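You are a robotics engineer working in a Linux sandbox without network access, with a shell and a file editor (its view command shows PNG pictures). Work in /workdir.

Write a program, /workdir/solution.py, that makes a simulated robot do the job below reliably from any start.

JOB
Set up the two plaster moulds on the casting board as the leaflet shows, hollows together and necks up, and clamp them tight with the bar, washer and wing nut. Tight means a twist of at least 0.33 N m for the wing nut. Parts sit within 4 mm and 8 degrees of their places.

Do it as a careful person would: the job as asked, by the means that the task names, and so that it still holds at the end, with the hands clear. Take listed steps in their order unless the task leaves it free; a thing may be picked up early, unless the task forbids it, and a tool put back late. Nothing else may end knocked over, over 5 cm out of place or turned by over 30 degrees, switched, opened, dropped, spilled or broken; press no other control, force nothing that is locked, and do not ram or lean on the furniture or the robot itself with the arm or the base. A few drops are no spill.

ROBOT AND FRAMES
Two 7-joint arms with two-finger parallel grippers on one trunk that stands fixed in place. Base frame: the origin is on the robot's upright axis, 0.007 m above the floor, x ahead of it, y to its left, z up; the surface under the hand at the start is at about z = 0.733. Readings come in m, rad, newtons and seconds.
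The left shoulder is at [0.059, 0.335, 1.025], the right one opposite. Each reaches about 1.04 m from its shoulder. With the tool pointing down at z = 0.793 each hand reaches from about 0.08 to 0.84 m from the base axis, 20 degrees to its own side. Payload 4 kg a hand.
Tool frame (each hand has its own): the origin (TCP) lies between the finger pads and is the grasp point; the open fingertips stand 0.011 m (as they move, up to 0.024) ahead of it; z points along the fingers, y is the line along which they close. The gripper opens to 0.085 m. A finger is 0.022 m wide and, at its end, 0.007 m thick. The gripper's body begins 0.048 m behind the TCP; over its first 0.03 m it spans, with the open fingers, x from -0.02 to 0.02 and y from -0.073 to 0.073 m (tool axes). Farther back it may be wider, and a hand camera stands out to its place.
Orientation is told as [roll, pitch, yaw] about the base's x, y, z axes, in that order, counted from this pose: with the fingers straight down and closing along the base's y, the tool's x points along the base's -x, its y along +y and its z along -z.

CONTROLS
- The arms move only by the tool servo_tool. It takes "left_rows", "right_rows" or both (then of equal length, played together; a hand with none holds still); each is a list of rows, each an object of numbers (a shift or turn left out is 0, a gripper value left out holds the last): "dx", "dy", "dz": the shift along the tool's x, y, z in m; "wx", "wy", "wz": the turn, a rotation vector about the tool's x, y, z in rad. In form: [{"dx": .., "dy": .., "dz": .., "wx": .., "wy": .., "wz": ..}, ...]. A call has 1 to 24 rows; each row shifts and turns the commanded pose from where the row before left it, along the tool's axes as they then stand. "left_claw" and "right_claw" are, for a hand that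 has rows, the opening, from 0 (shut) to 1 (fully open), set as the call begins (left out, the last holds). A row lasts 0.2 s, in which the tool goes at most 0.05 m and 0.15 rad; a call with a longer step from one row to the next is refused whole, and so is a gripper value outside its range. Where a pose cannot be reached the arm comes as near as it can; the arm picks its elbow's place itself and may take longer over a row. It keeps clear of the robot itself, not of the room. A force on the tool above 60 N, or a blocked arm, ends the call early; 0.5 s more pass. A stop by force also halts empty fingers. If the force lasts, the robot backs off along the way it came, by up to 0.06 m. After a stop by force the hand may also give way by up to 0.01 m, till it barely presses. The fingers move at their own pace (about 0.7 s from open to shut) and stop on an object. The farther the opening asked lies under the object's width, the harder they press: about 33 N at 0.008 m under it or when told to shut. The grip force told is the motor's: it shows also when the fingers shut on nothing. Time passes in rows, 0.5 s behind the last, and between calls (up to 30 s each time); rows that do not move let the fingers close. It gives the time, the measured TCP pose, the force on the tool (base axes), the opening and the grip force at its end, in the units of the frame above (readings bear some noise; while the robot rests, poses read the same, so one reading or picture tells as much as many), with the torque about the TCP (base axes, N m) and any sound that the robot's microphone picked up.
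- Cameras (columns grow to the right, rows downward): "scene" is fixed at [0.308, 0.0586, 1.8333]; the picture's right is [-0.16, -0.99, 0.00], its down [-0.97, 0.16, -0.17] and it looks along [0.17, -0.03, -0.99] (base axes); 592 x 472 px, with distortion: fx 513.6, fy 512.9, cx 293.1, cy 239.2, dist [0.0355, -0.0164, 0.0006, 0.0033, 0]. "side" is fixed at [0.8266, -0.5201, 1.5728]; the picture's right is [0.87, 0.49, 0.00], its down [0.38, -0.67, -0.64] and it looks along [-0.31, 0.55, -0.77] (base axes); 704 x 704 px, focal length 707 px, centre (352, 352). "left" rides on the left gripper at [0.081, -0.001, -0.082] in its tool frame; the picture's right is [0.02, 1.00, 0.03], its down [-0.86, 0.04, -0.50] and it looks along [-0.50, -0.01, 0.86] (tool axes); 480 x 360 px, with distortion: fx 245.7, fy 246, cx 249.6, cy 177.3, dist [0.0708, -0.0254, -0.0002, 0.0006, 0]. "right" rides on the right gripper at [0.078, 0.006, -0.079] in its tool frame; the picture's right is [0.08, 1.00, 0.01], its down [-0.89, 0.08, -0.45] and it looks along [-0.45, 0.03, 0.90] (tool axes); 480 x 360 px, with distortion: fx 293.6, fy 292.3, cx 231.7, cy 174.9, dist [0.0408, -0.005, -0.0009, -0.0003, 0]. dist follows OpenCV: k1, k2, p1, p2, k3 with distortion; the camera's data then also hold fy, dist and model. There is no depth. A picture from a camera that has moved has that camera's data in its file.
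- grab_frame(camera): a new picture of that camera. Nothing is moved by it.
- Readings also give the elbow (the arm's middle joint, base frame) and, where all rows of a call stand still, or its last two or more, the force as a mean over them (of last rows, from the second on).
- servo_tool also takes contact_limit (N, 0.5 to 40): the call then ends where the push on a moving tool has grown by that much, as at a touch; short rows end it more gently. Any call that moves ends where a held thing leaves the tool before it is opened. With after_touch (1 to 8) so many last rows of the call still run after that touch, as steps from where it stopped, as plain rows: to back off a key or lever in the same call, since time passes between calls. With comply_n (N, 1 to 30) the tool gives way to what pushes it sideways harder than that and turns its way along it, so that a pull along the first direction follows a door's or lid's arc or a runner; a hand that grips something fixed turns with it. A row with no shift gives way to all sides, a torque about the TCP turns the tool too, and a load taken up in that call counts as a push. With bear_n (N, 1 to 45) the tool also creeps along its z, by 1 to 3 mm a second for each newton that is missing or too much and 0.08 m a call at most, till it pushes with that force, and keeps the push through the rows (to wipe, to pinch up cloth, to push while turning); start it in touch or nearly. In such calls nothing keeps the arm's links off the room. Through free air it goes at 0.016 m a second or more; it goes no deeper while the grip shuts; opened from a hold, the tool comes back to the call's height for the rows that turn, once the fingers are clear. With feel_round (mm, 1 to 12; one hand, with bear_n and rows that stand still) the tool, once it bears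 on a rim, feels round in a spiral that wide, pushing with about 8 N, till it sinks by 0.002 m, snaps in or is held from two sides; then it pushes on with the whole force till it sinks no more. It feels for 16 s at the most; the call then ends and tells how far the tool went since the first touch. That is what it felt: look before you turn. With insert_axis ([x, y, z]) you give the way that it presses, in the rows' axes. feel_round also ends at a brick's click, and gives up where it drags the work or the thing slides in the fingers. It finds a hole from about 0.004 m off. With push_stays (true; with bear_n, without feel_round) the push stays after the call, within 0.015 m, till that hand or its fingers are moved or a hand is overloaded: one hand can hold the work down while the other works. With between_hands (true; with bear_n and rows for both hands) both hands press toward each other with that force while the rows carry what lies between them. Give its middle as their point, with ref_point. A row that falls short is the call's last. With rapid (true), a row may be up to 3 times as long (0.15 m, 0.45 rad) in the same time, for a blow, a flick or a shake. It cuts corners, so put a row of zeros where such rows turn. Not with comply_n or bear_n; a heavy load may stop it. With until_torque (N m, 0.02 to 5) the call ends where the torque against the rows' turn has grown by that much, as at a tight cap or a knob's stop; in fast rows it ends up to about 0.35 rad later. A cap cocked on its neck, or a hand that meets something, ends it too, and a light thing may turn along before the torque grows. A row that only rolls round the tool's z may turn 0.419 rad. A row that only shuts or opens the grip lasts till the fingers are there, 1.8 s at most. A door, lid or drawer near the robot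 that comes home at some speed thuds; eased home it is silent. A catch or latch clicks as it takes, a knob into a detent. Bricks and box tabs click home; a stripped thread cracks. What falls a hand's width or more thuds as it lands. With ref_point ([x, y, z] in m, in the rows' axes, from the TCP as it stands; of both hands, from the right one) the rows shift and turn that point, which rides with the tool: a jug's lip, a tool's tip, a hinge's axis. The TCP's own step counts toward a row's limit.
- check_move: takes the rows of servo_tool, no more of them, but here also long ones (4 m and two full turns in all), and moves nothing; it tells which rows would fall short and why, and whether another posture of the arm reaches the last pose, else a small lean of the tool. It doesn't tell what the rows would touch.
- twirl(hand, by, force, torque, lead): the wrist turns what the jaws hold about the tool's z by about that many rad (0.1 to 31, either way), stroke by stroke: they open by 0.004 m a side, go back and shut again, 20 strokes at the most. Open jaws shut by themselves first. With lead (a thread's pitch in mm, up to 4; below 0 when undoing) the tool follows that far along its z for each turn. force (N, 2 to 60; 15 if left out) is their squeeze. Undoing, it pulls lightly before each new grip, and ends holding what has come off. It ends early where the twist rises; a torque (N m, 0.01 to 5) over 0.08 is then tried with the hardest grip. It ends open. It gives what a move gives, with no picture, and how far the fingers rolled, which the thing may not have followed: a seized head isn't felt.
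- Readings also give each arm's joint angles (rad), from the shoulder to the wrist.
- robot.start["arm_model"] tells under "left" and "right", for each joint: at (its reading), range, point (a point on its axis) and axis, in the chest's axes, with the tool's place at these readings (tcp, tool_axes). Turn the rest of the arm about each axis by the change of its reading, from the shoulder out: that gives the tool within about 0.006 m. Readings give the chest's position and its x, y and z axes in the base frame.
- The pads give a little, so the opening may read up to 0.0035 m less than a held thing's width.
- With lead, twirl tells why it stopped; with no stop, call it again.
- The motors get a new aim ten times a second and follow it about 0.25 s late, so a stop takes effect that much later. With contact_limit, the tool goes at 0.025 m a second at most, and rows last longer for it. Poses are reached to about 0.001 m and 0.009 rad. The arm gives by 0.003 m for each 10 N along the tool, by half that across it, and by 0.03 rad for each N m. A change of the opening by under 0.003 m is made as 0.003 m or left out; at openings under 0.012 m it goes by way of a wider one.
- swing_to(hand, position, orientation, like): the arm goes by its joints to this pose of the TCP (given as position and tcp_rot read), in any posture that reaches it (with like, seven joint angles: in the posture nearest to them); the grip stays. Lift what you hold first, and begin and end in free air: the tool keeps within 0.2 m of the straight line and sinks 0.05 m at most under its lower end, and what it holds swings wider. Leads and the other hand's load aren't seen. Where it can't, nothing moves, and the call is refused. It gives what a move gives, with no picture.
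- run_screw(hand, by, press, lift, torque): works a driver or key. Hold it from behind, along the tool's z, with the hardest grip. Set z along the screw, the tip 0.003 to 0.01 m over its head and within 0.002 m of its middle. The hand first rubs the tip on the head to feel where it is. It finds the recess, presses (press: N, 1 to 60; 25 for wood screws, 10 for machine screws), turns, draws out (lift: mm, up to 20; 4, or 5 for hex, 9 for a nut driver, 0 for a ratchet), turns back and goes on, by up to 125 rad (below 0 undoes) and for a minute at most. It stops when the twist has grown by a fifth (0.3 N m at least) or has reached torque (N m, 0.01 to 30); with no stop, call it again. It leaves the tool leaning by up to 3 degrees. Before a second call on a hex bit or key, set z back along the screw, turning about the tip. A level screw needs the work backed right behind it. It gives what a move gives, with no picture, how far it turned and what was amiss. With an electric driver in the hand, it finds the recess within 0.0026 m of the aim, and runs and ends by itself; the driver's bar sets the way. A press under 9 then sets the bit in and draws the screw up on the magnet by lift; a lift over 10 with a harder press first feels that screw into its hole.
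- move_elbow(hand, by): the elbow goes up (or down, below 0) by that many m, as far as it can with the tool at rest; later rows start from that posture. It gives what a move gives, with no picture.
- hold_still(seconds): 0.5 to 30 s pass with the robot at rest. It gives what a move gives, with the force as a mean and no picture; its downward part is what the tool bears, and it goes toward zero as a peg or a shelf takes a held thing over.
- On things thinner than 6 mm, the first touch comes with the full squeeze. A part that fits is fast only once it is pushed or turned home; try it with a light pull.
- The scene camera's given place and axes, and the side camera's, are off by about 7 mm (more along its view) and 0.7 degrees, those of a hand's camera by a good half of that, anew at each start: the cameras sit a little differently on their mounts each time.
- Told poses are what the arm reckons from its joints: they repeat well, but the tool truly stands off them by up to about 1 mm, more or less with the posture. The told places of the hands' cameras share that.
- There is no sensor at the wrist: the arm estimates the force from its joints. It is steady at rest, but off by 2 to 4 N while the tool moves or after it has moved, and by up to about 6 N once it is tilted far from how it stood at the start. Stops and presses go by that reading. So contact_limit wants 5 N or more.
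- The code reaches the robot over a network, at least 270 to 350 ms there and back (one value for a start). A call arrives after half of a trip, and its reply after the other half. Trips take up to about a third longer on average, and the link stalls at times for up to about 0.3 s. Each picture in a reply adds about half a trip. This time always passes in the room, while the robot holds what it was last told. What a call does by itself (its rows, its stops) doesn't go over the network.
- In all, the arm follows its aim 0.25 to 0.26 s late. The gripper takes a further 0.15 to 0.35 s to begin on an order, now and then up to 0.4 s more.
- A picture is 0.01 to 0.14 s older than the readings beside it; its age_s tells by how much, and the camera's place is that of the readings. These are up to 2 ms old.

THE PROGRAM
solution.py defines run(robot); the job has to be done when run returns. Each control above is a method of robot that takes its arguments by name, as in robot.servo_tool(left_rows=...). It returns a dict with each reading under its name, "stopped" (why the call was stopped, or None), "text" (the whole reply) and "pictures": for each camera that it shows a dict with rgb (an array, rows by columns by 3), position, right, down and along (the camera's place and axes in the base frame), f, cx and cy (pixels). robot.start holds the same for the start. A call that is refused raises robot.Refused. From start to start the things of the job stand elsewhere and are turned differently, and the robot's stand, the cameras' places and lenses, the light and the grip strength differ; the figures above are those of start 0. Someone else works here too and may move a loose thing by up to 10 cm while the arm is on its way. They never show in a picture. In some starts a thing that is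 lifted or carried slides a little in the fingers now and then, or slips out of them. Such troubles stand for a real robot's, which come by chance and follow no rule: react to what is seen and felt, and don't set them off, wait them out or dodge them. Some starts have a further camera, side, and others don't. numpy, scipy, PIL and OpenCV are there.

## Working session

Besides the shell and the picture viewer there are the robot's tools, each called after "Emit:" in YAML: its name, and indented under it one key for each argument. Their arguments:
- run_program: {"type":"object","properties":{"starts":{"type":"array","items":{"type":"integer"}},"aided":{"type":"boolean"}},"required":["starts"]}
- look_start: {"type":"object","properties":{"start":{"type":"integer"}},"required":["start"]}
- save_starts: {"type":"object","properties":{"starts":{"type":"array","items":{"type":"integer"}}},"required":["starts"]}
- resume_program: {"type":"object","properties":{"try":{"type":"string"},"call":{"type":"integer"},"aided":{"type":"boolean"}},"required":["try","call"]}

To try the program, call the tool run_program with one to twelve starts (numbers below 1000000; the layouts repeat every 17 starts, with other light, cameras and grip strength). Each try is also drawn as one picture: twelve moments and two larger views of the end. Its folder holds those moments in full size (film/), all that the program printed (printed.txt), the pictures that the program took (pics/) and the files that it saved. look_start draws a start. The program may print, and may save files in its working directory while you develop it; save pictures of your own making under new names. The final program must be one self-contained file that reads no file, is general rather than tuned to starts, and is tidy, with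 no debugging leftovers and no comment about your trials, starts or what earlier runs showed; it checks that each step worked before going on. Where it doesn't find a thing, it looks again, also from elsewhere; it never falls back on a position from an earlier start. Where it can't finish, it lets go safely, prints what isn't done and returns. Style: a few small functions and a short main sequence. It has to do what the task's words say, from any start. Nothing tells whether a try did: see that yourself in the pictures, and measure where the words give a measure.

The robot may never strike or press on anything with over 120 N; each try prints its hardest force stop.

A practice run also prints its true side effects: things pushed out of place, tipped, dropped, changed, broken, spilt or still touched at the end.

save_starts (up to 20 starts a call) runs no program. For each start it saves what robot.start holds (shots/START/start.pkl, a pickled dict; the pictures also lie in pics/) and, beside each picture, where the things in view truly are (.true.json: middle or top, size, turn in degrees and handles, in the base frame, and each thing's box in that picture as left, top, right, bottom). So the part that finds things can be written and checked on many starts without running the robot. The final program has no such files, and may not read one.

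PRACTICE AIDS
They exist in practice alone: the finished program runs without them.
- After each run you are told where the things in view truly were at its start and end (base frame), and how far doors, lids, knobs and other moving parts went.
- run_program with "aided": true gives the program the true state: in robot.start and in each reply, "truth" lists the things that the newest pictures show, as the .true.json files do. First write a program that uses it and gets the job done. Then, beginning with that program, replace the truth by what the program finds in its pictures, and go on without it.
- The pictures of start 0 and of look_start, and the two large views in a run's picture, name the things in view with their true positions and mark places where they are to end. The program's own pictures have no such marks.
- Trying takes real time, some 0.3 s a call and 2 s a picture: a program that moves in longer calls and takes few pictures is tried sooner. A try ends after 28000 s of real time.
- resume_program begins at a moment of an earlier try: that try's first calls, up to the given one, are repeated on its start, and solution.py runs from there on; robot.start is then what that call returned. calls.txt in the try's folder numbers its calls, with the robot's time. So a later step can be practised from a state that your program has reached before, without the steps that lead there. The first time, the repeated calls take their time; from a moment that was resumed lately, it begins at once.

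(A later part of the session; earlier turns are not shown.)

```bash
cd /workdir && wc -l src/*.py solution.py && cat dev/hooks.py && cat dev/build.py
```

```text
    73 src/a_geometry.py
   185 src/b_shape.py
   161 src/d_view.py
   299 src/e_search.py
   134 src/f_arm.py
   132 src/g_plan.py
   232 src/h_bench.py
   269 src/i_work.py
  1601 solution.py
  3086 total


# ---- development hooks
import pickle, time, traceback, os, base64, io
np.set_printoptions(precision=1, suppress=True, linewidth=200)
PROBE = False
DROP = 0.3
LOG = open('log.txt', 'w'); CALLS = open('trace.txt', 'w'); STATE = dict(n=0, truth=[], all={}, t=0, pic=0)
def log(*a):
    print(f"[{STATE['n']}]", *a, file=LOG, flush=True)
class Spy:
    def __init__(s, r): s.r = r; s.start = r.start; s.Refused = r.Refused
    def __getattr__(s, name):
        def f(**k):
            brief = {a: (b if not a.endswith('rows') else (len(b), [round(sum(r.get(c, 0) for r in b) * 1000, 1) for c in ('dx', 'dy', 'dz', 'wx', 'wy', 'wz')])) for a, b in k.items() if a not in ('like', 'position', 'orientation')}
            STATE['n'] += 1
            try: r = getattr(s.r, name)(**k)
            except s.r.Refused as e:
                print(STATE['n'], name, brief, 'REFUSED', e, file=CALLS, flush=True); log('REFUSED', name, e); raise
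            h = k.get('hand') or ('left' if 'left_rows' in k else 'right')
            if name == 'grab_frame':
                STATE['truth'] = r.get('truth') or []
                for t in STATE['truth']: STATE['all'][(t['name'], round(t['centre'][0] * 50), round(t['centre'][1] * 50))] = t
                print(STATE['n'], 'look', k, file=CALLS, flush=True)
            else:
                print(STATE['n'], name[:5], brief, '-> t%.0f' % r['t'], np.array(r[h + '_position']) * 1000, 'F', r[h + '_wrist_force'], 'T', r[h + '_ft_torque'], 'o', r[h + '_opening'], 'g', r[h + '_grasp_force'], 'q', np.array(r[h + '_joint angles']), r['stopped'] or '', [l for l in r['text'].split('\n') if not l.startswith(('left_', 'right_', 'chest', 't:'))], file=CALLS, flush=True)
            return r
        return f
def true_err(shape, pose, pool=None):
    name = {'washer': 'thrust washer'}.get(shape.name, shape.name)
    tt = [t for t in (STATE['truth'] if pool is None else pool) if t['name'] == name]
    if not tt: return '-'
    m = shape.middle(pose); t = min(tt, key=lambda t: norm(m - t['centre'])); per = shape.period or 1e-3
    dy = yaw_of(pose) - np.radians(t['yaw']) - (np.pi / 2 if name == 'wing nut' else 0)
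    return f"err {(m - t['centre']) * 1000} yaw {np.degrees((dy + per / 2) % per - per / 2):.1f} tilt {np.degrees(np.arccos(min(pose[2, 2], 1))):.1f}/{t['tilt']}"
def snap(view, items, tag):
    z = 2; im = cv2.resize(np.ascontiguousarray(view.rgb[:, :, ::-1]), None, fx=z, fy=z, interpolation=cv2.INTER_CUBIC)
    for k, (shape, pose, o) in enumerate(items):
        for u in (visible_edges(view, shape, pose, o)[1] + 0.5) * z - 0.5: cv2.circle(im, tuple(np.round(u).astype(int)), 1, [(0, 255, 0), (0, 0, 255), (255, 0, 255), (255, 200, 0)][k % 4], -1)
    cv2.putText(im, f"{STATE['n']} {tag}", (5, 25), 0, 0.9, (0, 255, 255), 2)
    cv2.imwrite(f"o{STATE['n']:03d}_{tag}.jpg", im)
def keep(kind, view, **k):
    with open('kept.pkl', 'ab') as f: pickle.dump(dict(k, kind=kind, n=STATE['n'], truth=STATE['truth'], view={a: b for a, b in vars(view).items() if a not in ('tone', 'maps', 'arm')}), f)
def log_found(found):
    for t in found: log('  found', t.shape.name, t.middle() * 1000, '%.2f' % t.score, true_err(t.shape, t.pose, STATE['all'].values()))
def log_review(thing, best, wanted, view):
    d = apart(thing.shape, thing.pose, best.pose)
    if wanted: keep('review', view, shape=thing.shape.name, size=thing.shape.size, pose=thing.pose, fitted=best.pose)
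    if wanted or d > .005 or best.score < LIKELY[thing.shape.stuff]:
        log('   review' if wanted else '   other', thing.shape.name, '%.2f (%.2f %.2f) moved %.1f' % (best.score, *STATE['scores'], d * 1000), true_err(best.shape, best.pose))
        snap(view, [(best.shape, best.pose, ())], 'review' if wanted else 'other')
def log_move(m):
    a, b = m.thing.pose @ m.grasp, m.goal @ m.grasp
    log('MOVE', m.thing.shape.name, m.arm.name, 'seat' if m.seat else 'SIDE', 'cost %.2f' % m.cost, 'from', a[:3, 3] * 1000, 'to', b[:3, 3] * 1000, 'tilts', np.degrees(np.arcsin([a[2, 0], b[2, 0]])), 'w %.0f gap %.0f' % (m.width * 1000, m.gap * 1000), 'cpu %.0f' % time.process_time())
def log_held(view, m):
    keep('held', view, shape=m.thing.shape.name, size=m.thing.shape.size, grasp=STATE.get('prior'), fitted=m.grasp)
    p = view.tool @ inv(m.grasp); log('      ', true_err(m.thing.shape, p)); STATE['held'] = (m.thing.shape, p, ()); snap(view, [STATE['held']], 'held')
def log_track(view, seat, share, bench):
    log('   track %.2f' % share, true_err(seat.group[0].shape, seat.group[0].pose))
    snap(view, [(t.shape, t.pose, bench.things(but=t)) for t in seat.group], 'track')
def log_seated(bench, views, part, x, share):
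    view = views[-1]
    log('   seated' if len(views) == 1 else '   inspected', part.shape.name, '%.2f' % share, x * 1000, 'goal', true_err(part.shape, part.pose)); snap(view, [(part.shape, part.pose @ nudge(x), bench.things(but=part))], 'seated')
def log_nut(arm, twist):
    v = arm.look(); t = {t['name']: t for t in STATE['truth']}
    n, b = t.get('wing nut'), t.get('casting board')
    log('   twist %.2f' % twist, *(('nut', np.array(n['centre']) * 1000, n['yaw'], n['tilt'], 'board', np.array(b['centre']) * 1000, b['yaw']) if n and b else ()), 'tcp', arm.pose[:3, 3] * 1000, '%.0f' % np.degrees(yaw_of(arm.pose)))
def checkpoint(bench, move=None):
    done = [s for st in bench.steps for s in st if s.part]
    if PROBE and len(done) in (1, 3, 5, 7, 9, 10) and len(done) != STATE.get('probed'):
        STATE['probed'] = len(done); old = list(bench.views); views = bench.look_round(); bench.views = old
        log('probe board %.2f' % fit([(v, bench.board.shape, bench.things(but=bench.board)) for v in views], lambda x: [bench.board.pose @ level(*x)] * 6, [.003, .003, 5e-5, .03])[1])
        for s in done[-4:]: log('probe present', bench.sits(views, s.part))
        for s in bench.next_seats(): log('probe absent', bench.sits(views, Thing(s.shape, s.pose())))
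    views, bench.views = bench.views, []
    with open(f"cp{STATE['n']:03d}.pkl", 'wb') as f: pickle.dump(_flat((bench, move)), f)
    bench.views = views
def _flat(root):
    objs = {}
    def walk(o):
        if isinstance(o, Spy): return ('$robot',)
        if isinstance(o, (Bench, Arm, Thing, Shape, Seat, Move, list)):
            if id(o) not in objs:
                objs[id(o)] = None
                objs[id(o)] = ('list', [walk(v) for v in o]) if isinstance(o, list) else (type(o).__name__, {k: walk(v) for k, v in vars(o).items() if k != 'reply'})
            return ('$ref', id(o))
        return ('$val', o)
    return [walk(o) for o in root], objs
def _unflat(data, robot):
    roots, objs = data
    made = {k: [] if c == 'list' else object.__new__(globals()[c]) for k, (c, _) in objs.items()}
    def get(v): return robot if v[0] == '$robot' else made[v[1]] if v[0] == '$ref' else v[1]
    for k, (c, d) in objs.items():
        if c == 'list': made[k].extend(get(v) for v in d)
        else: vars(made[k]).update({a: get(v) for a, v in d.items()})
    return [get(r) for r in roots]
def restore(robot):
    import zlib
    bench, move = _unflat(pickle.loads(zlib.decompress(base64.b64decode(CHECKPOINT))), robot)
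    for a in bench.arms: a.holding = a.holding * (abs(robot.start[a.name + "_opening"] - a.holding) < .005 if a.name + "_opening" in robot.start else 0); a.read(robot.hold_still(seconds=0.5))
    return bench, move
_deliver = deliver
def deliver(bench, move):
    rng = STATE.setdefault('rng', np.random.default_rng(int(bench.table * 1e7))); arm = move.arm
    if move.seat and STATE.get('dropped') is not move.seat and rng.random() < DROP:
        STATE['dropped'] = move.seat; f = rng.uniform(0.2, 0.8); a, b = arm.pose[:3, 3].copy(), (move.goal @ move.grasp)[:3, 3]; d = (b - a) * [1, 1, 0]
        bench.travel(arm, shift(*(d * f - unit(d) * 0.03)) @ arm.pose @ turn(*rng.uniform(-0.25, 0.25, 2)), move)
        arm.holding = 0.0; arm.move(shift(*(unit(d) * 0.05)) @ arm.pose, step=0.012, opening=move.width + 0.015)
        arm.robot.hold_still(seconds=1.0); v = arm.look(); log('TEST release', move.thing.shape.name, [(t['centre'], t['tilt']) for t in STATE['truth'] if t['tilt'] and (t['name'] != 'wing nut' or move.thing.shape.name == 'wing nut')])
        raise Dropped
    _deliver(bench, move)
_run = run
def run(robot):
    try: (resumed if 'resumed' in globals() else _run)(Spy(robot))
    except Exception: log(traceback.format_exc()); print(traceback.format_exc()[-600:])
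    log('END cpu %.0f' % time.process_time())
"""build.py final | dev | resume CHECKPOINT.pkl SCRIPT.py  -> /workdir/solution.py"""
import glob,sys,base64,zlib
mode=sys.argv[1]
src=''.join(l for f in sorted(glob.glob('/workdir/src/*.py')) for l in open(f) if mode!='final' or '# DEV' not in l)
if mode!='final': src+=open('/workdir/dev/hooks.py').read()
if mode=='resume':
    src+='CHECKPOINT=%r\n'%base64.b64encode(zlib.compress(open(sys.argv[2],'rb').read())).decode()+open(sys.argv[3]).read()
compile(src,'solution.py','exec'); open('/workdir/solution.py','w').write(src); print(mode,len(src.split('\n')),'lines')
```

```bash
cd /workdir && cat src/a_geometry.py src/b_shape.py; ls src
```

```text
"""Sets up two plaster moulds on the casting board and clamps them with bar, washer and wing nut.

Things are found by fitting their edges to the pictures of the hand cameras. A pose is a 4 x 4 matrix in the
base frame; a part's own frame has its origin in the middle of its underside.
"""
import collections
import contextlib
import dataclasses
import functools
import itertools

import cv2
import numpy as np
from scipy.spatial.transform import Rotation

MM = 1e-3
UP = np.array([0.0, 0.0, 1.0])


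# ---------------------------------------------------------------- poses

def shift(x=0.0, y=0.0, z=0.0):
    pose = np.eye(4)
    pose[:3, 3] = x, y, z
    return pose


def turn(x=0.0, y=0.0, z=0.0):
    pose = np.eye(4)
    pose[:3, :3] = cv2.Rodrigues(np.array([x, y, z], float))[0]
    return pose


def nudge(six):
    return shift(*six[:3]) @ turn(*six[3:6])


def level(x, y, z, yaw=0.0):
    return shift(x, y, z) @ turn(z=yaw)


def inv(pose):
    return np.linalg.inv(pose)


def apply(pose, points):
    return np.asarray(points) @ pose[:3, :3].T + pose[:3, 3]


def rotvec(pose):
    return Rotation.from_matrix(pose[:3, :3]).as_rotvec()


def yaw_of(pose):
    return np.arctan2(pose[1, 0], pose[0, 0])


def bearing(vector):
    return np.arctan2(vector[1], vector[0])


def norm(vectors):
    return np.linalg.norm(vectors, axis=-1)


def unit(vectors):
    return vectors / np.maximum(norm(vectors), 1e-12)[..., None]


def dot(a, b):
    return np.sum(a * b, -1)


# ---------------------------------------------------------------- shapes

BLOCK_RESTS = [(0, 90), (90, 0), (0, 180)]


class Shape:
    """Points on a thing's edges, with the faces that meet there, and boxes that fill it. Drawn in mm."""

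    def __init__(self, name, size, stuff, period, rests=(), pits=()):
        self.name, self.stuff = name, stuff
        self.size = np.array(size) * MM
        self.period = period                # the smallest turn about z that leaves it looking the same
        self.rests = [turn(*np.radians(rest)) for rest in [(0, 0), *rests]]     # how it can lie on the table
        self.pits = np.array(pits, float).reshape(-1, 3) * MM                   # mouths of holes that look dark
        self.edges = np.zeros((0, 4, 3))    # point, direction, two face normals
        self.smooth = np.zeros(0, bool)     # edges that show in outline only
        self.boxes = np.zeros((0, 2, 3))
        self.pinches = []

    def pinch(self, yaw, width, height, bite, cost=0.0):
        """It can be held across y, turned by yaw, at this height, with the fingertips up to bite beyond."""
        self.pinches.append((yaw, np.array([width, height, bite]) * MM, cost))
        return self

    def edge(self, a, b, face1, face2, smooth=False):
        count = int(np.ceil(norm(b - a) / max(1.5, self.size.max() / MM / 45)))
        rows = [[(a + (b - a) * (i + 0.5) / count) * MM, unit(b - a), face1, face2] for i in range(count)]
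        self.edges = np.concatenate([self.edges, rows])
        self.smooth = np.append(self.smooth, [smooth] * count)

    def wall(self, feet, heads, rounded=False):
        """A wall between two outlines, with the material on their left."""
        faces = unit(np.cross(feet[1:] - feet[:-1], heads[:-1] - feet[:-1]))
        lid = np.round(unit(heads.mean(0) - feet.mean(0)))
        for i, face in enumerate(faces):
            self.edge(heads[i], heads[i + 1], face, lid)
            self.edge(feet[i], feet[i + 1], face, -lid)
            if i or np.allclose(feet[0], feet[-1]):
                self.edge(feet[i], heads[i], face, faces[i - 1], rounded)
        return self

    def line(self, outline, face=UP):
        for a, b in zip(outline, outline[1:]):
            self.edge(a, b, face, face)
        return self

    def fill(self, length, width, low, high, x=0.0, y=0.0):
        box = [[x - length / 2, y - width / 2, low], [x + length / 2, y + width / 2, high]]
        self.boxes = np.concatenate([self.boxes, np.array([box]) * MM])
        return self

    def block(self, length, width, low, high, x=0.0, y=0.0):
        self.wall(rectangle(length, width, low, x, y), rectangle(length, width, high, x, y))
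        return self.fill(length, width, low, high, x, y)

    def cone(self, radius, low, top_radius, high):
        for a, b in ((1.84, 0.76), (1.4, 1.4), (0.76, 1.84)):
            self.fill(a * top_radius, b * top_radius, low, high)
        return self.wall(circle(radius, low), circle(top_radius, high), rounded=True)

    def without(self, where):
        keep = ~where(*(self.edges[:, 0].T / MM))
        self.edges, self.smooth = self.edges[keep], self.smooth[keep]
        return self

    def rescale(self, factor):
        for lengths in (self.size, self.boxes, self.pits, self.edges[:, 0], *(pinch[1] for pinch in self.pinches)):
            lengths *= factor

    def middle(self, pose):
        return apply(pose, [0, 0, self.size[2] / 2])


class Thing:
    """A shape at a pose. Score is its likeness to the pictures; credit ranks it against rival readings of them."""

    def __init__(self, shape, pose, score=0.0, credit=0.0):
        self.shape, self.pose, self.score, self.credit = shape, pose, score, credit

    def middle(self):
        return self.shape.middle(self.pose)

    def upright(self):
        return self.pose[2, 2] > 0.9


def rectangle(length, width, z, x=0.0, y=0.0):
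    corners = np.array([[-1, -1, 0], [1, -1, 0], [1, 1, 0], [-1, 1, 0], [-1, -1, 0]])
    return corners * [length / 2, width / 2, 0] + [x, y, z]


def circle(radius, z, x=0.0, share=1.0):
    angles = np.linspace(-np.pi, np.pi, int(24 * share) + 1) * share
    return np.column_stack([x + radius * np.cos(angles), radius * np.sin(angles), z + 0 * angles])


def board_shape():
    board = Shape("casting board", (256, 120, 175.6), "wood", np.pi).block(254.5, 118.8, 0, 19.4)
    for x in (-66, 66):
        for side in (-1, 1):
            board.block(56.1, 6.2, 19.4, 26.6, x, 32.7 * side).block(6.2, 40.2, 19.4, 26.6, x + 43.7 * side)
    return board.cone(3.4, 22, 3.4, 130).cone(4.1, 130, 4.1, 173).line(circle(11.2, 22)).line(circle(3, 175.5))


def foot_shape():
    foot = Shape("mould foot", (76, 54, 25), "white", np.pi, BLOCK_RESTS)
    foot.wall(rectangle(76, 54, 0), rectangle(76, 54, 25)).line(rectangle(64.2, 42.3, 25)).line(circle(11, 15.6))
    for side in (-1, 1):
        foot.fill(76, 5.8, 15, 25, y=24.1 * side).fill(5.8, 54, 15, 25, x=35.1 * side)
    return foot.fill(76, 54, 0, 15).pinch(0, 54, 18, 8).pinch(np.pi / 2, 76, 18, 8, cost=0.5)


def half_shape():
    """The hollow faces -x."""
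    half = Shape("mould half", (38, 54, 85.3), "white", 2 * np.pi, [*BLOCK_RESTS, (0, -90), (-90, 0)])
    half.block(38.1, 54.2, 9.4, 75.7).fill(29.3, 36.6, 0, 85.3, -4.4)
    half.wall(rectangle(29.3, 36.6, 0, -4.4), rectangle(31.8, 41.5, 9.4, -3.15))
    half.wall(rectangle(31.8, 41.5, 75.7, -3.15), rectangle(29.3, 36.6, 85.3, -4.4))
    half.without(lambda x, y, z: (x < -19) & (np.abs(y) < np.where(z > 85, 8, np.where(z < 0.1, 11, 20.5))))
    half.line(circle(7.9, 85.3, -19, 0.5)).line(circle(10.75, 0, -19, 0.5), -UP)
    vase = ((10.75, 0), (15, 10), (17.3, 22), (17.8, 34), (13.7, 51), (7.5, 63), (6.5, 74), (7.9, 85.3))
    for side in (-1, 1):
        half.line(np.array([[-19.05, radius * side, z] for radius, z in vase]), np.array([-1, 0, 0]))
    for height, cost in ((64, 0.0), (42, 0.3), (21, 0.5)):
        half.pinch(0, 54.2, height, 10, cost)
    return half.pinch(np.pi / 2, 38.1, 64, 10, cost=0.5)


def collar_shape():
    collar = Shape("mould collar", (76, 54, 34.8), "white", np.pi, BLOCK_RESTS, pits=[0, 0, 34.8])
    collar.block(76, 54, 0, 25).cone(12.5, 25, 11.1, 34.8).line(circle(7.7, 34.8)).line(rectangle(64.2, 42.3, 0), -UP)
    return collar.pinch(0, 54, 14, 10).pinch(np.pi / 2, 76, 14, 10, cost=0.5)


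def bar_shape():
    bar = Shape("clamp bar", (196, 42, 14), "wood", np.pi, pits=[[-66, 0, 7], [66, 0, 7]]).block(196.1, 42.2, 0, 13.8)
    for z, face in ((13.8, UP), (0, -UP)):
        bar.line(circle(4.55, z), face).line(circle(13.5, z, -66), face).line(circle(13.5, z, 66), face)
    return bar.pinch(0, 42.2, 8, 5.5)


def washer_shape():
    washer = Shape("washer", (28, 28, 9), "dark", 0.0, pits=circle(1.5, 7)[::6])
    washer.wall(circle(14, 0), circle(14, 8.8)).wall(circle(4.4, 0.4)[::-1], circle(4.4, 8.2)[::-1])
    washer.smooth[:] = True
    for yaw in np.arange(8) * np.pi / 8:
        washer.pinch(yaw, 27.5, 5, 3.3).fill(6.6, 6.6, 0, 8.8, 9.2 * np.cos(2 * yaw), 9.2 * np.sin(2 * yaw))
    return washer


def nut_shape():
    """The wings spread along y."""
    nut = Shape("wing nut", (19, 45.4, 23.7), "steel", np.pi, [(0, 115), (0, 98.5)]).cone(9.5, 0, 7.7, 12)
    nut.line(circle(4.2, 0), -UP).line(circle(4.2, 12))
    wing = np.array([[0, 8.8, 2.5], [0, 11.3, 2.5], [0, 22.7, 13], [0, 22, 21], [0, 20.5, 23], [0, 18, 23.7],
                     [0, 12.5, 21.8], [0, 7.3, 12]])
    for outline, y in ((wing, 1), (wing[::-1] * [1, -1, 1], -1)):
        nut.wall(outline - [2, 0, 0], outline + [2, 0, 0], rounded=True)
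        nut.fill(4, 9, 13, 21.5, y=17.2 * y).fill(4, 8.5, 8.5, 15, y=13.3 * y).fill(4, 6, 4, 12, y=9.8 * y)
    return nut.pinch(0, 45.4, 17, 8)


def finger_shape():
    """The edges of the open fingers that the hand's camera sees, in the tool frame."""
    fingers = Shape("fingers", (22, 30, 38), "dark", np.pi)
    for side in (-1, 1):
        for line in ([[-10.85, 42.6, -24], [-10.85, 42.6, 7]], [[-8, 42.6, 11.15], [8, 42.6, 11.15]]):
            fingers.line(np.array(line) * [1, side, 1], np.array([0, -side, 0]))
        for line in ([[11, 44.05, -24], [11, 44.05, 7]], [[11, 49.25, 7], [11, 49.25, -26.15], [11, 44.3, -26.15]]):
            fingers.line(np.array(line) * [1, side, 1], np.array([1, 0, 0]))
    return fingers


def leaflet_shape():
    """Its origin is the middle of its front edge, from which it leans back along +x."""
    leaflet = Shape("leaflet", (193, 420, 120), "white", 2 * np.pi)
    for k in range(1, 27):
        leaflet.fill(193 - 5.1 * k, 419, 10 * k - 10, 10 * k, x=96.5 + 2.55 * k)
    return leaflet.line(np.array([[61, 210, 121.0], [0, 210, 1], [0, -210, 1], [61, -210, 121]]))


def corners(boxes):
    return np.stack([np.where(pick, boxes[:, 0], boxes[:, 1]) for pick in itertools.product((0, 1), repeat=3)], 1)


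a_geometry.py
b_shape.py
d_view.py
e_search.py
f_arm.py
g_plan.py
h_bench.py
i_work.py
```

```bash
cd /workdir && cat src/d_view.py src/e_search.py
```

```text
# ---------------------------------------------------------------- fitting shapes to pictures

class View:
    """One picture of a hand's camera, with the camera's pose and the hand that shows in it."""

    def __init__(self, picture, arm):
        self.rgb = np.asarray(picture["rgb"])
        self.told = shift(*picture["position"])
        axes = np.column_stack([picture["right"], picture["down"], picture["along"]])
        self.told[:3, :3] = Rotation.from_matrix(axes).as_matrix()
        self.arm, self.pose = arm, self.told @ arm.correction
        self.focal = np.array([picture["f"], picture.get("fy", picture["f"])])
        self.centre = np.array([picture["cx"], picture["cy"]]) - 0.5
        self.dist = np.array(picture.get("dist", np.zeros(5)), float)
        self.tone = cv2.GaussianBlur(np.log(self.rgb.astype(np.float32) + 30), (0, 0), 0.7)
        self.tool, self.maps = arm.pose, {}
        self.near = [(hand_boxes(arm.opening, 2.5 * MM)[:7], arm.pose)]     # the hand and what it holds
        coarse = np.mgrid[:self.rgb.shape[1]:8, :self.rgb.shape[0]:8].T
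        self.free = np.float32(~self.covered(self.pose[:3, 3] + self.rays(coarse))).reshape(coarse.shape[:2])

    def pixels(self, points):
        """Where points given in the camera's frame show."""
        flat = points[..., :2] / np.maximum(points[..., 2:], 1e-3)
        flat = np.clip(flat, -1.5, 1.5)
        x, y = flat[..., 0], flat[..., 1]
        k1, k2, p1, p2 = self.dist[:4]
        r = x * x + y * y
        gain = 1 + k1 * r + k2 * r * r
        bent = [x * gain + 2 * p1 * x * y + p2 * (r + 2 * x * x), y * gain + p1 * (r + 2 * y * y) + 2 * p2 * x * y]
        return np.stack(bent, -1) * self.focal + self.centre

    def project(self, points):
        return self.pixels(apply(inv(self.pose), points))

    def rays(self, pixels):
        flat = (np.array(pixels, float).reshape(-1, 1, 2) - self.centre) / self.focal
        flat = cv2.undistortPoints(flat, np.eye(3), self.dist)[:, 0]
        return np.column_stack([flat, np.ones(len(flat))]) @ self.pose[:3, :3].T

    def inside(self, pixels, margin=3):
        return np.all((pixels > margin) & (pixels < np.array(self.rgb.shape[1::-1]) - 1 - margin), axis=-1)

    def offside(self, point):
        """How far a point shows from the picture's clearest part, above the fingers."""
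        return norm(self.project(point) / self.rgb.shape[1::-1] - [0.5, 0.3])

    def covered(self, points, others=()):
        eye = self.pose[:3, 3]
        return np.any([hidden(apply(inv(pose), eye), apply(inv(pose), points), boxes)
                       for boxes, pose in [*self.near, *((t.shape.boxes, t.pose) for t in others)]], 0)

    def shows(self, shape, pose, others=()):
        """The share of a shape that is in the picture and not behind other things."""
        probes = apply(pose, shape.edges[::len(shape.edges) // 40, 0])
        inside = self.inside(self.project(probes))
        return np.mean(inside & ~self.covered(probes, others)) if inside.any() else 0.0

    def sample(self, pixels, image=None):
        pixels = pixels.astype(np.float32)
        return cv2.remap(self.tone if image is None else image, pixels[..., 0], pixels[..., 1], cv2.INTER_LINEAR,
                         borderMode=cv2.BORDER_REPLICATE)


def hand_boxes(opening, margin=0.0):
    """Fingertips, finger links, palm, wrist and camera, as boxes in the tool frame."""
    half, tip = opening / 2 / MM, tip_ahead(opening) / MM
    finger = [[[-11, half, tip - 38], [11, half + 8, tip]],
              [[-8, half + 6, tip - 38], [8, half + 14, tip - 10]],
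              [[-14, half + 2, tip - 62], [14, half + 27, tip - 36]]]
    mirrored = [[[a[0], -b[1], a[2]], [b[0], -a[1], b[2]]] for a, b in finger]
    body = [[[-20, -73, -110], [20, 73, -48]], [[-41, -45, -330], [41, 45, -72]], [[-56, -18, -122], [-30, 18, -72]],
            [[30, -22, -125], [103, 22, -72]], [[30, -50, -190], [85, 50, -125]], [[-75, -75, -385], [75, 75, -250]]]
    return np.array(finger + mirrored + body, float) * MM + np.array([[-margin], [margin]])


def tip_ahead(opening):
    """How far the fingertips stand ahead of the TCP."""
    return np.sqrt(0.057 ** 2 - (opening / 2 - 0.005) ** 2) - 0.0325


def hidden(eye, points, boxes):
    """Which points lie behind one of the boxes, seen from the eye."""
    def behind(points, boxes):
        rays = np.ascontiguousarray((points - eye + 1e-12).T)[:, None]
        a, b = np.ascontiguousarray((boxes + [[0.1 * MM], [-0.1 * MM]] - eye).transpose(1, 2, 0))[..., None] / rays
        enter, leave = np.minimum(a, b).max(0), np.maximum(a, b).min(0)
        return ((enter < leave) & (enter < 1) & (leave > 0)).any(0)

    result = behind(points, np.array([[boxes[:, 0].min(0, initial=1), boxes[:, 1].max(0, initial=-1)]]))
    result[result.copy()] = behind(points[result], boxes)
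    return result


def facing_edges(shape, eye, every=1):
    """The edge points of a shape, with their directions, that show from an eye in its own frame."""
    edges, smooth = shape.edges[::every], shape.smooth[::every]
    facing = np.einsum("nkj,nj->nk", edges[:, 2:], eye - edges[:, 0]) > 0
    edges = edges[np.where(smooth, facing[:, 0] != facing[:, 1], facing.any(1))]
    return edges[~hidden(eye, edges[:, 0], shape.boxes), :2]


def visible_edges(view, shape, pose, others=()):
    """The edge points that the view shows, with their pixels and normals."""
    edges = facing_edges(shape, apply(inv(pose), view.pose[:3, 3]))
    points = apply(pose, [edges[:, 0], edges[:, 0] + 0.1 * MM * edges[:, 1]])
    pixels, ahead = view.project(points)
    keep = view.inside(pixels) & (~view.covered(points[0], others) | (shape.name == "fingers"))
    return edges[keep, 0], pixels[keep], unit(ahead - pixels)[keep, ::-1] * [1, -1]


def edge_strength(view, pixels, normals, reach):
    """The picture's contrast across each edge, at every half pixel from -reach to reach."""
    steps = np.arange(-reach - 0.5, reach + 0.75, 0.5)
    line = pixels[:, None] + normals[:, None] * steps[:, None]
    along = (normals[:, ::-1] * [1, -1])[:, None]
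    tone = sum(view.sample(line + k * along) for k in (-1, 0, 1)) / 3
    return norm(tone[:, 2:] - tone[:, :-2])


def match_edges(view, shape, pose, others, reach):
    """For each visible edge point: the point, the nearest clear edge in the picture, its normal, a weight."""
    points, pixels, normals = visible_edges(view, shape, pose, others)
    if not len(points):
        return points, pixels, normals, np.zeros(0)
    strength = edge_strength(view, pixels, normals, reach)
    left, middle, right = strength[:, :-2], strength[:, 1:-1], strength[:, 2:]
    steps = np.arange(-reach + 0.5, reach - 0.25, 0.5)
    peaks = middle * (middle >= left) * (middle > right)
    best = (np.arange(len(points)), np.argmax(peaks / (peaks + 0.2) * np.exp(-(steps / reach) ** 2), 1))
    bend = np.minimum(left[best] - 2 * middle[best] + right[best], -1e-6)
    offset = steps[best[1]] + np.clip(0.25 * (left[best] - right[best]) / bend, -0.25, 0.25)
    return points, pixels + normals * offset[:, None], normals, np.clip((peaks[best] - 0.02) / 0.12, 0, 1)


def fit(sightings, place, spread, reaches=(8, 5, 3, 2, 2), start=None):
    """Finds the numbers x that lay the shapes' edges on those in the pictures.

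    A sighting is (view, shape, things that may hide it); place(x) gives each sighting's pose, and spread how far
    each number is expected to lie from zero. Returns x and the share of the edges that was found.
    """
    spread = np.array(spread, float)
    x = np.zeros(len(spread)) if start is None else np.array(start, float)

    def misses(x):
        return [np.sum((view.project(apply(pose, points)) - found) * normals, 1)
                for (view, _, _), pose, (points, found, normals, _) in zip(sightings, place(x), matches)]

    for reach in reaches:
        matches = [match_edges(view, shape, pose, others, reach)
                   for (view, shape, others), pose in zip(sightings, place(x))]
        clear = np.concatenate([match[3] for match in matches])
        miss = np.concatenate(misses(x))
        slopes = np.column_stack([(np.concatenate(misses(x + step)) - miss) / 1e-3 for step in np.diag(spread) * 1e-3])
        change = np.zeros(len(x))
        for width in (reach, reach / 2, reach / 4, reach / 4):
            weighted = slopes.T * (clear / (1 + ((miss + slopes @ change) / width) ** 2) ** 2)
            change = -np.linalg.solve(weighted @ slopes + np.eye(len(x)), weighted @ miss + x / spread)
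        x += change * spread
    return x, np.sum(np.sqrt(clear) * np.exp(-np.concatenate(misses(x)) ** 2)) / max(len(clear), 30)


# ---------------------------------------------------------------- searching pictures

LIKELY = {"wood": 0.55, "white": 0.48, "steel": 0.46, "dark": 0.3}      # the likeness from which a thing counts as seen
CERTAIN = 0.66
FOUND = 0.3         # the share of its edges from which a fitted thing counts as seen
PLAIN = 0.39        # the same, where the edges of its neighbours may stand in for its own
ROUGH_TABLE = 0.735


def stuff_map(view, stuff):
    """How much each pixel looks like that material, from 0 to 1, judged against the dark table."""
    if not view.maps:
        rgb = cv2.GaussianBlur(view.rgb.astype(np.float32) + 4, (0, 0), 0.8)
        low, high = np.percentile(rgb.mean(2), [20, 45])
        rgb /= rgb[(rgb.mean(2) >= low) & (rgb.mean(2) <= high)].mean(0)
        wood = np.clip((rgb[..., 0] / rgb[..., 2] - 1.2) / 0.2, 0, 1)
        dark = np.clip((1.75 - rgb.mean(2)) / 0.45, 0, 1)
        contrast = cv2.morphologyEx(view.tone.mean(2), cv2.MORPH_GRADIENT, np.ones((3, 3)))
        view.maps = {"wood": wood, "white": (1 - dark) * (1 - wood), "dark": dark * (1 - wood), "steel": 1 - wood,
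                     "busy": np.clip(contrast / 0.2, 0, 1) ** 2}
    return view.maps[stuff]


def direction_maps(tone):
    """How clearly an edge lies near each cell, for eight directions of its normal."""
    du, dv = (cv2.Sobel(tone, cv2.CV_32F, *order, scale=1 / 8) for order in ((1, 0), (0, 1)))
    across = np.array([np.sum((du * np.cos(a) + dv * np.sin(a)) ** 2, 2) for a in np.arange(8) * np.pi / 8])
    along = np.roll(across, 4, 0)
    maps = np.maximum(across - 2 * along, 0) / (across + along + 0.025 ** 2)
    return [(one + cv2.dilate(one, np.ones((3, 3)))) / 2 for one in maps]


def tile_layers(view, stuff, centre, cell, half, others):
    """The view on a level grid: edges by direction, the material, the background, what shows at all, and pits."""
    def grid(fine):
        ticks = ((np.arange((2 * half + 1) * fine) + 0.5) / fine - half - 0.5) * cell
        return centre + np.stack([*np.meshgrid(ticks, ticks), np.zeros((len(ticks),) * 2)], -1)

    eye, points, size = view.pose[:3, 3], grid(1).reshape(-1, 3), (2 * half + 1,) * 2
    pixels = view.project(grid(int(np.clip(np.ceil(cell * view.focal[0] / norm(centre - eye)), 1, 4))))
    tone, material, dark = (cv2.resize(view.sample(pixels, image), size, interpolation=cv2.INTER_AREA)
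                            for image in (view.tone, stuff_map(view, stuff), stuff_map(view, "dark")))
    shown = (view.inside(view.project(points)) & ~view.covered(points, others)).reshape(size)
    known = view.covered(2 * points - eye, others).reshape(size)
    pit = np.clip((cv2.blur(tone, (half | 1,) * 2) - tone).mean(2) / 0.15 - 0.5, 0, 1)
    return np.array([*direction_maps(tone), material, np.maximum(dark, 0.7 * known), shown, pit], np.float32) * shown


def tile_marks(eye, shape, pose, centre, cell):
    """The layers and cells in which a shape's edges, its material and its background should show."""
    def flat(points):
        return eye + (points - eye) * (centre[2] - eye[2]) / np.minimum(points[:, 2:] - eye[2], -MM)

    own_eye = apply(inv(pose), eye)
    edges = facing_edges(shape, own_eye, every=len(shape.edges) // 260 + 1)
    points = flat(apply(pose, edges[:, 0]))
    normals = np.cross(UP, unit(flat(apply(pose, edges[:, 0] + 0.1 * MM * edges[:, 1])) - points))
    flanks = np.concatenate([(points + normals * side * shape.size.max())[::2] for side in (-0.06, 0.06)])
    inner = hidden(own_eye, apply(inv(pose), 2 * flanks - eye), shape.boxes)
    directions = np.round(np.arctan2(normals[:, 1], normals[:, 0]) / np.pi * 8).astype(int) % 8
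    pits = (11, flat(apply(pose, shape.pits))) if len(shape.pits) and pose[2, 2] > 0.9 else (10, points[::8])
    return [(layer, np.round((spots - centre)[:, :2].T / cell).astype(int))
            for layer, spots in ((directions, points), (8, flanks[inner]), (9, flanks[~inner]), pits)]


def clearest(views, shape, pose, others):
    """Up to three views that show the place best."""
    ranked = sorted(views, key=lambda view: view.offside(pose[:3, 3]))
    return list(itertools.islice((view for view in ranked if view.shows(shape, pose, others) > 0.3), 3))


def tile_scores(views, shape, poses, centre, cell, cells, others):
    """From 0 to 1, how well the clearest views bear out each pose, shifted by up to so many cells."""
    margin = int(0.75 * norm(shape.size) / cell)
    found, shown = np.zeros((2, len(poses), 4, 2 * cells + 1, 2 * cells + 1), np.float32)
    needed = np.ones((len(poses), 4, 1, 1))
    for view in clearest(views, shape, poses[0], others):
        layers = tile_layers(view, shape.stuff, centre, cell, cells + margin, others)
        windows = np.lib.stride_tricks.sliding_window_view(layers, found.shape[2:], axis=(1, 2))
        for i, pose in enumerate(poses):
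            for k, (layer, spots) in enumerate(tile_marks(view.pose[:3, 3], shape, pose, centre, cell)):
                u, v = np.clip(spots + margin, 0, 2 * margin)
                found[i, k] += windows[layer, v, u].sum(0)
                shown[i, k] += windows[10, v, u].sum(0)
                needed[i, k] = 0.7 * len(u) + 0.1
    return np.prod(np.minimum(found / np.maximum(shown, needed) * np.reshape([1, 1.4, 1.1, 2], (4, 1, 1)), 1), 1)


def middle_of(shape, pose):
    """The point over a shape's middle at the height of most edges that show from above."""
    middle = shape.middle(pose)
    return np.append(middle[:2], np.median(apply(pose, facing_edges(shape, apply(inv(pose), middle + UP))[:, 0])[:, 2]))


def looks_like(views, stuff, points):
    """How far the views show that material at an array of points, from -1 to 1; 0 where none shows the point."""
    total = count = 0
    for view in views:
        pixels = view.project(points)
        shown = view.inside(pixels) * view.sample(pixels / 8, view.free)
        total, count = total + shown * (2 * view.sample(pixels, stuff_map(view, stuff)) - 1), count + shown
    return total / np.maximum(count, 1)


def likely_spots(views, shape, height, others, most):
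    """The places, clear of the other things, where something of the shape's size and material stands out."""
    cell, small = 4 * MM, shape.stuff in ("dark", "steel")
    grid = np.mgrid[0.17:0.92:cell, -0.7:0.7:cell, :1].T[0] + UP * height
    total, count = np.zeros((2, *grid.shape[:2]), np.float32)
    for view in views:
        pixels = view.project(grid)
        shown = view.inside(pixels)
        shown[shown.copy()] = ~view.covered(2 * grid[shown] - view.pose[:3, 3], others)
        shown = cv2.erode(np.float32(shown), np.ones((3, 3)))
        total += shown * view.sample(pixels, stuff_map(view, "busy" if small else shape.stuff))
        count += shown
    width = np.median(shape.size) / 3 / cell
    near, around = (cv2.GaussianBlur(total, (0, 0), w) / (cv2.GaussianBlur(count, (0, 0), w) + doubt)
                    for w, doubt in ((width, 0.5), (2.5 * width, 0.01)))
    likely = near - around
    peaks = (likely == cv2.dilate(likely, np.ones((int(4 * width) | 1,) * 2))) & (likely > (0.02 if small else 0.08))
    return grid[peaks][np.argsort(-likely[peaks])[:most]]


def search(views, shape, rest, spot, others=()):
    """The likeliest poses near a spot of a shape that rests so, turned any way."""
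    cell, cells, middle = max(shape.size.max() / 40, 1.2 * MM), 12, middle_of(shape, rest)
    period = shape.period if abs(rest[2, 2]) > 0.99 else 2 * np.pi
    centre = np.append(spot[:2], middle[2])
    poses = [level(*centre, yaw) @ shift(*-middle) @ rest for yaw in np.arange(0, period or 0.1, np.pi / 20)]
    scores = tile_scores(views, shape, poses, centre, cell, cells, others)
    by_yaw = scores.max((1, 2))
    tops = (by_yaw >= np.maximum(np.roll(by_yaw, 1), np.roll(by_yaw, -1))) & (by_yaw > max(0.85 * by_yaw.max(), 0.15))
    return [shift(*(np.array(cv2.minMaxLoc(scores[k])[3]) - cells) * cell) @ poses[k]
            for k in sorted(np.flatnonzero(tops), key=lambda k: -by_yaw[k])[:4]]


def twin(shape, pose, like):
    """Of the poses in which the shape looks the same as in this one, the nearest to like."""
    spin = yaw_of(inv(pose) @ like)
    return pose @ turn(z=np.round(spin / shape.period) * shape.period if shape.period else spin)


def apart(shape, pose, other):
    """About how far the points of a shape move between two poses."""
    swung = norm(rotvec(inv(twin(shape, pose, other)) @ other)) * shape.size[:2].max() / 2
    return norm(shape.middle(pose) - shape.middle(other)) + swung


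def likeness(views, shape, pose, others=()):
    """From 0 to 1, how well the views bear out that the shape lies there."""
    return tile_scores(views, shape, [pose], middle_of(shape, pose), max(shape.size.max() / 80, MM), 0, others).max()


def settle(views, shape, pose, others=(), rise=0.5 * MM, lean=1e-4, reaches=(5, 3, 2, 2)):
    """Refines a pose; returns the thing with its likeness, and the share of its edges that was found."""
    def place(x):
        return [shift(*shape.middle(pose)) @ nudge(x) @ shift(*-shape.middle(pose)) @ pose] * 3

    sightings = [(view, shape, others) for view in clearest(views, shape, pose, others)]
    if not sightings:
        return Thing(shape, pose), 0.0
    spin = 0.2 if shape.period or pose[2, 2] < 0.9 else 1e-4
    x, share = fit(sightings, place, [0.01, 0.01, rise, lean, lean, spin], reaches)
    pose = place(x)[0]
    score = likeness(views, shape, pose, others)
    detail = np.mean([len(facing_edges(shape, apply(inv(pose), view.pose[:3, 3]))) for view, _, _ in sightings])
    return Thing(shape, pose, score, score * detail * share ** 2), share


def resting(shape, rest, height):
    """The pose in which a shape, turned so, lies at that height with its middle over the origin."""
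    return shift(*-shape.middle(rest)[:2], height - apply(rest, shape.edges[:, 0])[:, 2].min()) @ rest


def overlap(thing, other):
    """Whether much of the thing lies inside the other one's outer bounds."""
    points = apply(inv(other.pose) @ thing.pose, thing.shape.edges[::4, 0])
    low, high = other.shape.boxes[:, 0].min(0), other.shape.boxes[:, 1].max(0)
    return np.all((points > low - [0, 0, 0.02]) & (points < high + [0, 0, 0.02]), 1).mean() > 0.1


def guesses(views, shape, rest, spots, others, **options):
    """Things of that shape, resting so near the spots, that the views may show, each with its likeness."""
    poses = [pose for spot in spots for pose in search(views, shape, rest, spot, others)]
    return [settle(views, shape, pose, others, **options)[0] for pose in poses]


def likeliest(things):
    return max(things, key=lambda thing: thing.credit, default=None)


def find_things(views, wanted, table, others):
    """Finds as many of the wanted shapes on the table as the views show, the plainest first."""
    found, wanted = [], list(wanted)
    for stuff, any_rest in itertools.product(LIKELY, (False, True)):
        enough = LIKELY[stuff] if any_rest else CERTAIN
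        count, known, tried = sum(shape.stuff == stuff for shape in wanted), others + found, []
        for shape in (shape for shape in dict.fromkeys(wanted) if shape.stuff == stuff and (any_rest or count > 1)):
            for rest in (resting(shape, rest, table) for rest in shape.rests[:None if any_rest else 1]):
                spots = likely_spots(views, shape, middle_of(shape, rest)[2], known, count + 7)
                tried += guesses(views, shape, rest, spots, known)
        for thing in sorted(tried, key=lambda thing: -thing.credit):
            if thing.score > enough and thing.shape in wanted and not any(overlap(thing, t) for t in others + found):
                found.append(thing)
                wanted.remove(thing.shape)
    return found


def find_propped(views, shape, board, others):
    """Looks for a shape that has come to lie on the board, or leans on something."""
    tried, leans = [], [(0, 0), (0.22, 0), (-0.22, 0), (0, 0.22), (0, -0.22)]
    for rest, (height, lean) in itertools.product(shape.rests, itertools.product((0.0, 0.02), leans)):
        pose = resting(shape, turn(*lean) @ rest, board.pose[2, 3] + height)
        if not any(lean):
            spots = likely_spots(views, shape, middle_of(shape, pose)[2], [t for t in others if t is not board], 3)
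        tried += guesses(views, shape, pose, spots, others, rise=0.01, lean=0.2, reaches=(8, 6, 4, 3, 2, 2))
    return likeliest(thing for thing in tried if thing.score > LIKELY[shape.stuff])


def find_leaflet(views, table):
    """Tries poses of the leaflet for no paper just outside its outline, and no bare table inside."""
    leaflet = leaflet_shape()
    outline = leaflet.edges[::5]
    inward = unit(np.cross(outline[:, 1], [0.89, 0, -0.45]))
    random, best = np.random.default_rng(0), np.array([[0.7, 0.0, 0.0]])
    for spread, count, gap in (([0.35, 0.5, 0.7], 20000, 0.04), ([0.03, 0.08, 0.15], 10000, 0.015),
                               ([0.015, 0.03, 0.05], 5000, 0.005)):
        tried = random.choice(best, count) + random.uniform(-1, 1, (count, 3)) * spread
        (x, y, yaw), score = tried.T[..., None], 0
        for weight, stuff, depth in ((0.2, "dark", -gap), (-0.2, "white", -gap), (-0.3, "dark", gap),
                                     (-0.3, "dark", 0.08)):
            a, b, c = (outline[:, 0] + depth * inward).T
            points = [x + a * np.cos(yaw) - b * np.sin(yaw), y + a * np.sin(yaw) + b * np.cos(yaw), table + c + 0 * x]
            score = score + weight * looks_like(views, stuff, np.stack(points, -1)).mean(1)
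        best = tried[np.argsort(-score)[:30]]
    return Thing(leaflet, level(*best[0, :2], table, best[0, 2]), score.max()) if score.max() > 0.35 else None


def find_board(views, shape, heights, rise):
    """The board, standing within about rise of one of the heights."""
    spots = likely_spots(views, shape, np.mean(heights) + 0.02, (), 5)
    best = likeliest(thing for height in heights
                     for thing in guesses(views, shape, shift(z=height), spots, (), rise=rise, reaches=(8, 6, 4, 3)))
    return best if best and best.score > 0.25 else None


def calibrate(views, arms, board, pose):
    """Fits the cameras' places on the hands to the board and the open fingers.

    Returns the board's pose, its size against the drawing, and the share of edges that was found.
    """
    def place(x):
        for arm, six in zip(arms, x[5:17].reshape(2, 6)):
            arm.correction = nudge(six)
        for view, slack in zip(views, x[17:].reshape(-1, 3)):
            view.pose = shift(*slack) @ view.told @ view.arm.correction
        tools = [shift(*slack) @ view.tool for view, slack in zip(views, x[17:].reshape(-1, 3))]
        return [pose @ level(*x[:4]) @ np.diag([1 + x[4]] * 3 + [1])] * len(views) + tools

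    sightings = [(view, shape, ()) for shape in (board, finger_shape()) for view in views]
    spread = [0.01, 0.01, 0.015, 0.1, 0.07] + ([3 * MM] * 3 + [0.006] * 3) * 2 + [0.15 * MM] * 3 * len(views)
    x, _ = fit(sightings[:len(views)], place, spread, (14, 10, 8, 6, 4, 3, 2))
    x, share = fit(sightings, place, spread, (12, 8, 6, 4, 3, 2, 2), start=x)
    place(x)
    return pose @ level(*x[:4]), 1 + x[4], share


def track(views, group, others):
    """Refits things that move as one on the level; returns the share of their edges that was found."""
    root, poses = group[0].pose, [thing.pose for thing in group]
    sightings = [(view, thing.shape, [t for t in others if t is not thing]) for view in views for thing in group]

    def place(x):
        return [root @ level(*x) @ inv(root) @ pose for pose in poses] * len(views)

    x, share = fit(sightings, place, [3 * MM, 3 * MM, 0.05 * MM, 0.03], (6, 4, 3, 2, 2))
    if share > FOUND:
        for thing, pose in zip(group, place(x)):
            thing.pose = pose
    return share


def held_pose(view, shape, grasp):
    """Refits the tool's pose on a held shape, which may have slid or swung between the pads."""
    def place(x):
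        return [view.tool @ shift(z=0.01) @ nudge(x) @ shift(z=-0.01) @ inv(grasp)]

    STATE['prior'] = grasp  # DEV
    best, spread = (0.0, None), [2 * MM, 0.2 * MM, 3 * MM, 0.004, 0.015, 0.004]
    for pitch, across, out in itertools.product((0, -0.15, 0.15), (0, -5 * MM, 5 * MM), (0, 4 * MM, 8 * MM, -4 * MM)):
        x, share = fit([(view, shape, ())], place, spread, (8, 6, 4, 3, 2, 2), [across, 0, out, 0, pitch, 0])
        best = max(best, (share, x), key=lambda pair: pair[0])
        if share > 0.6:
            break
    log("   held", shape.name, "share %.2f" % best[0], best[1] * 1000)  # DEV
    return inv(place(best[1])[0]) @ view.tool if best[0] > FOUND else None
```

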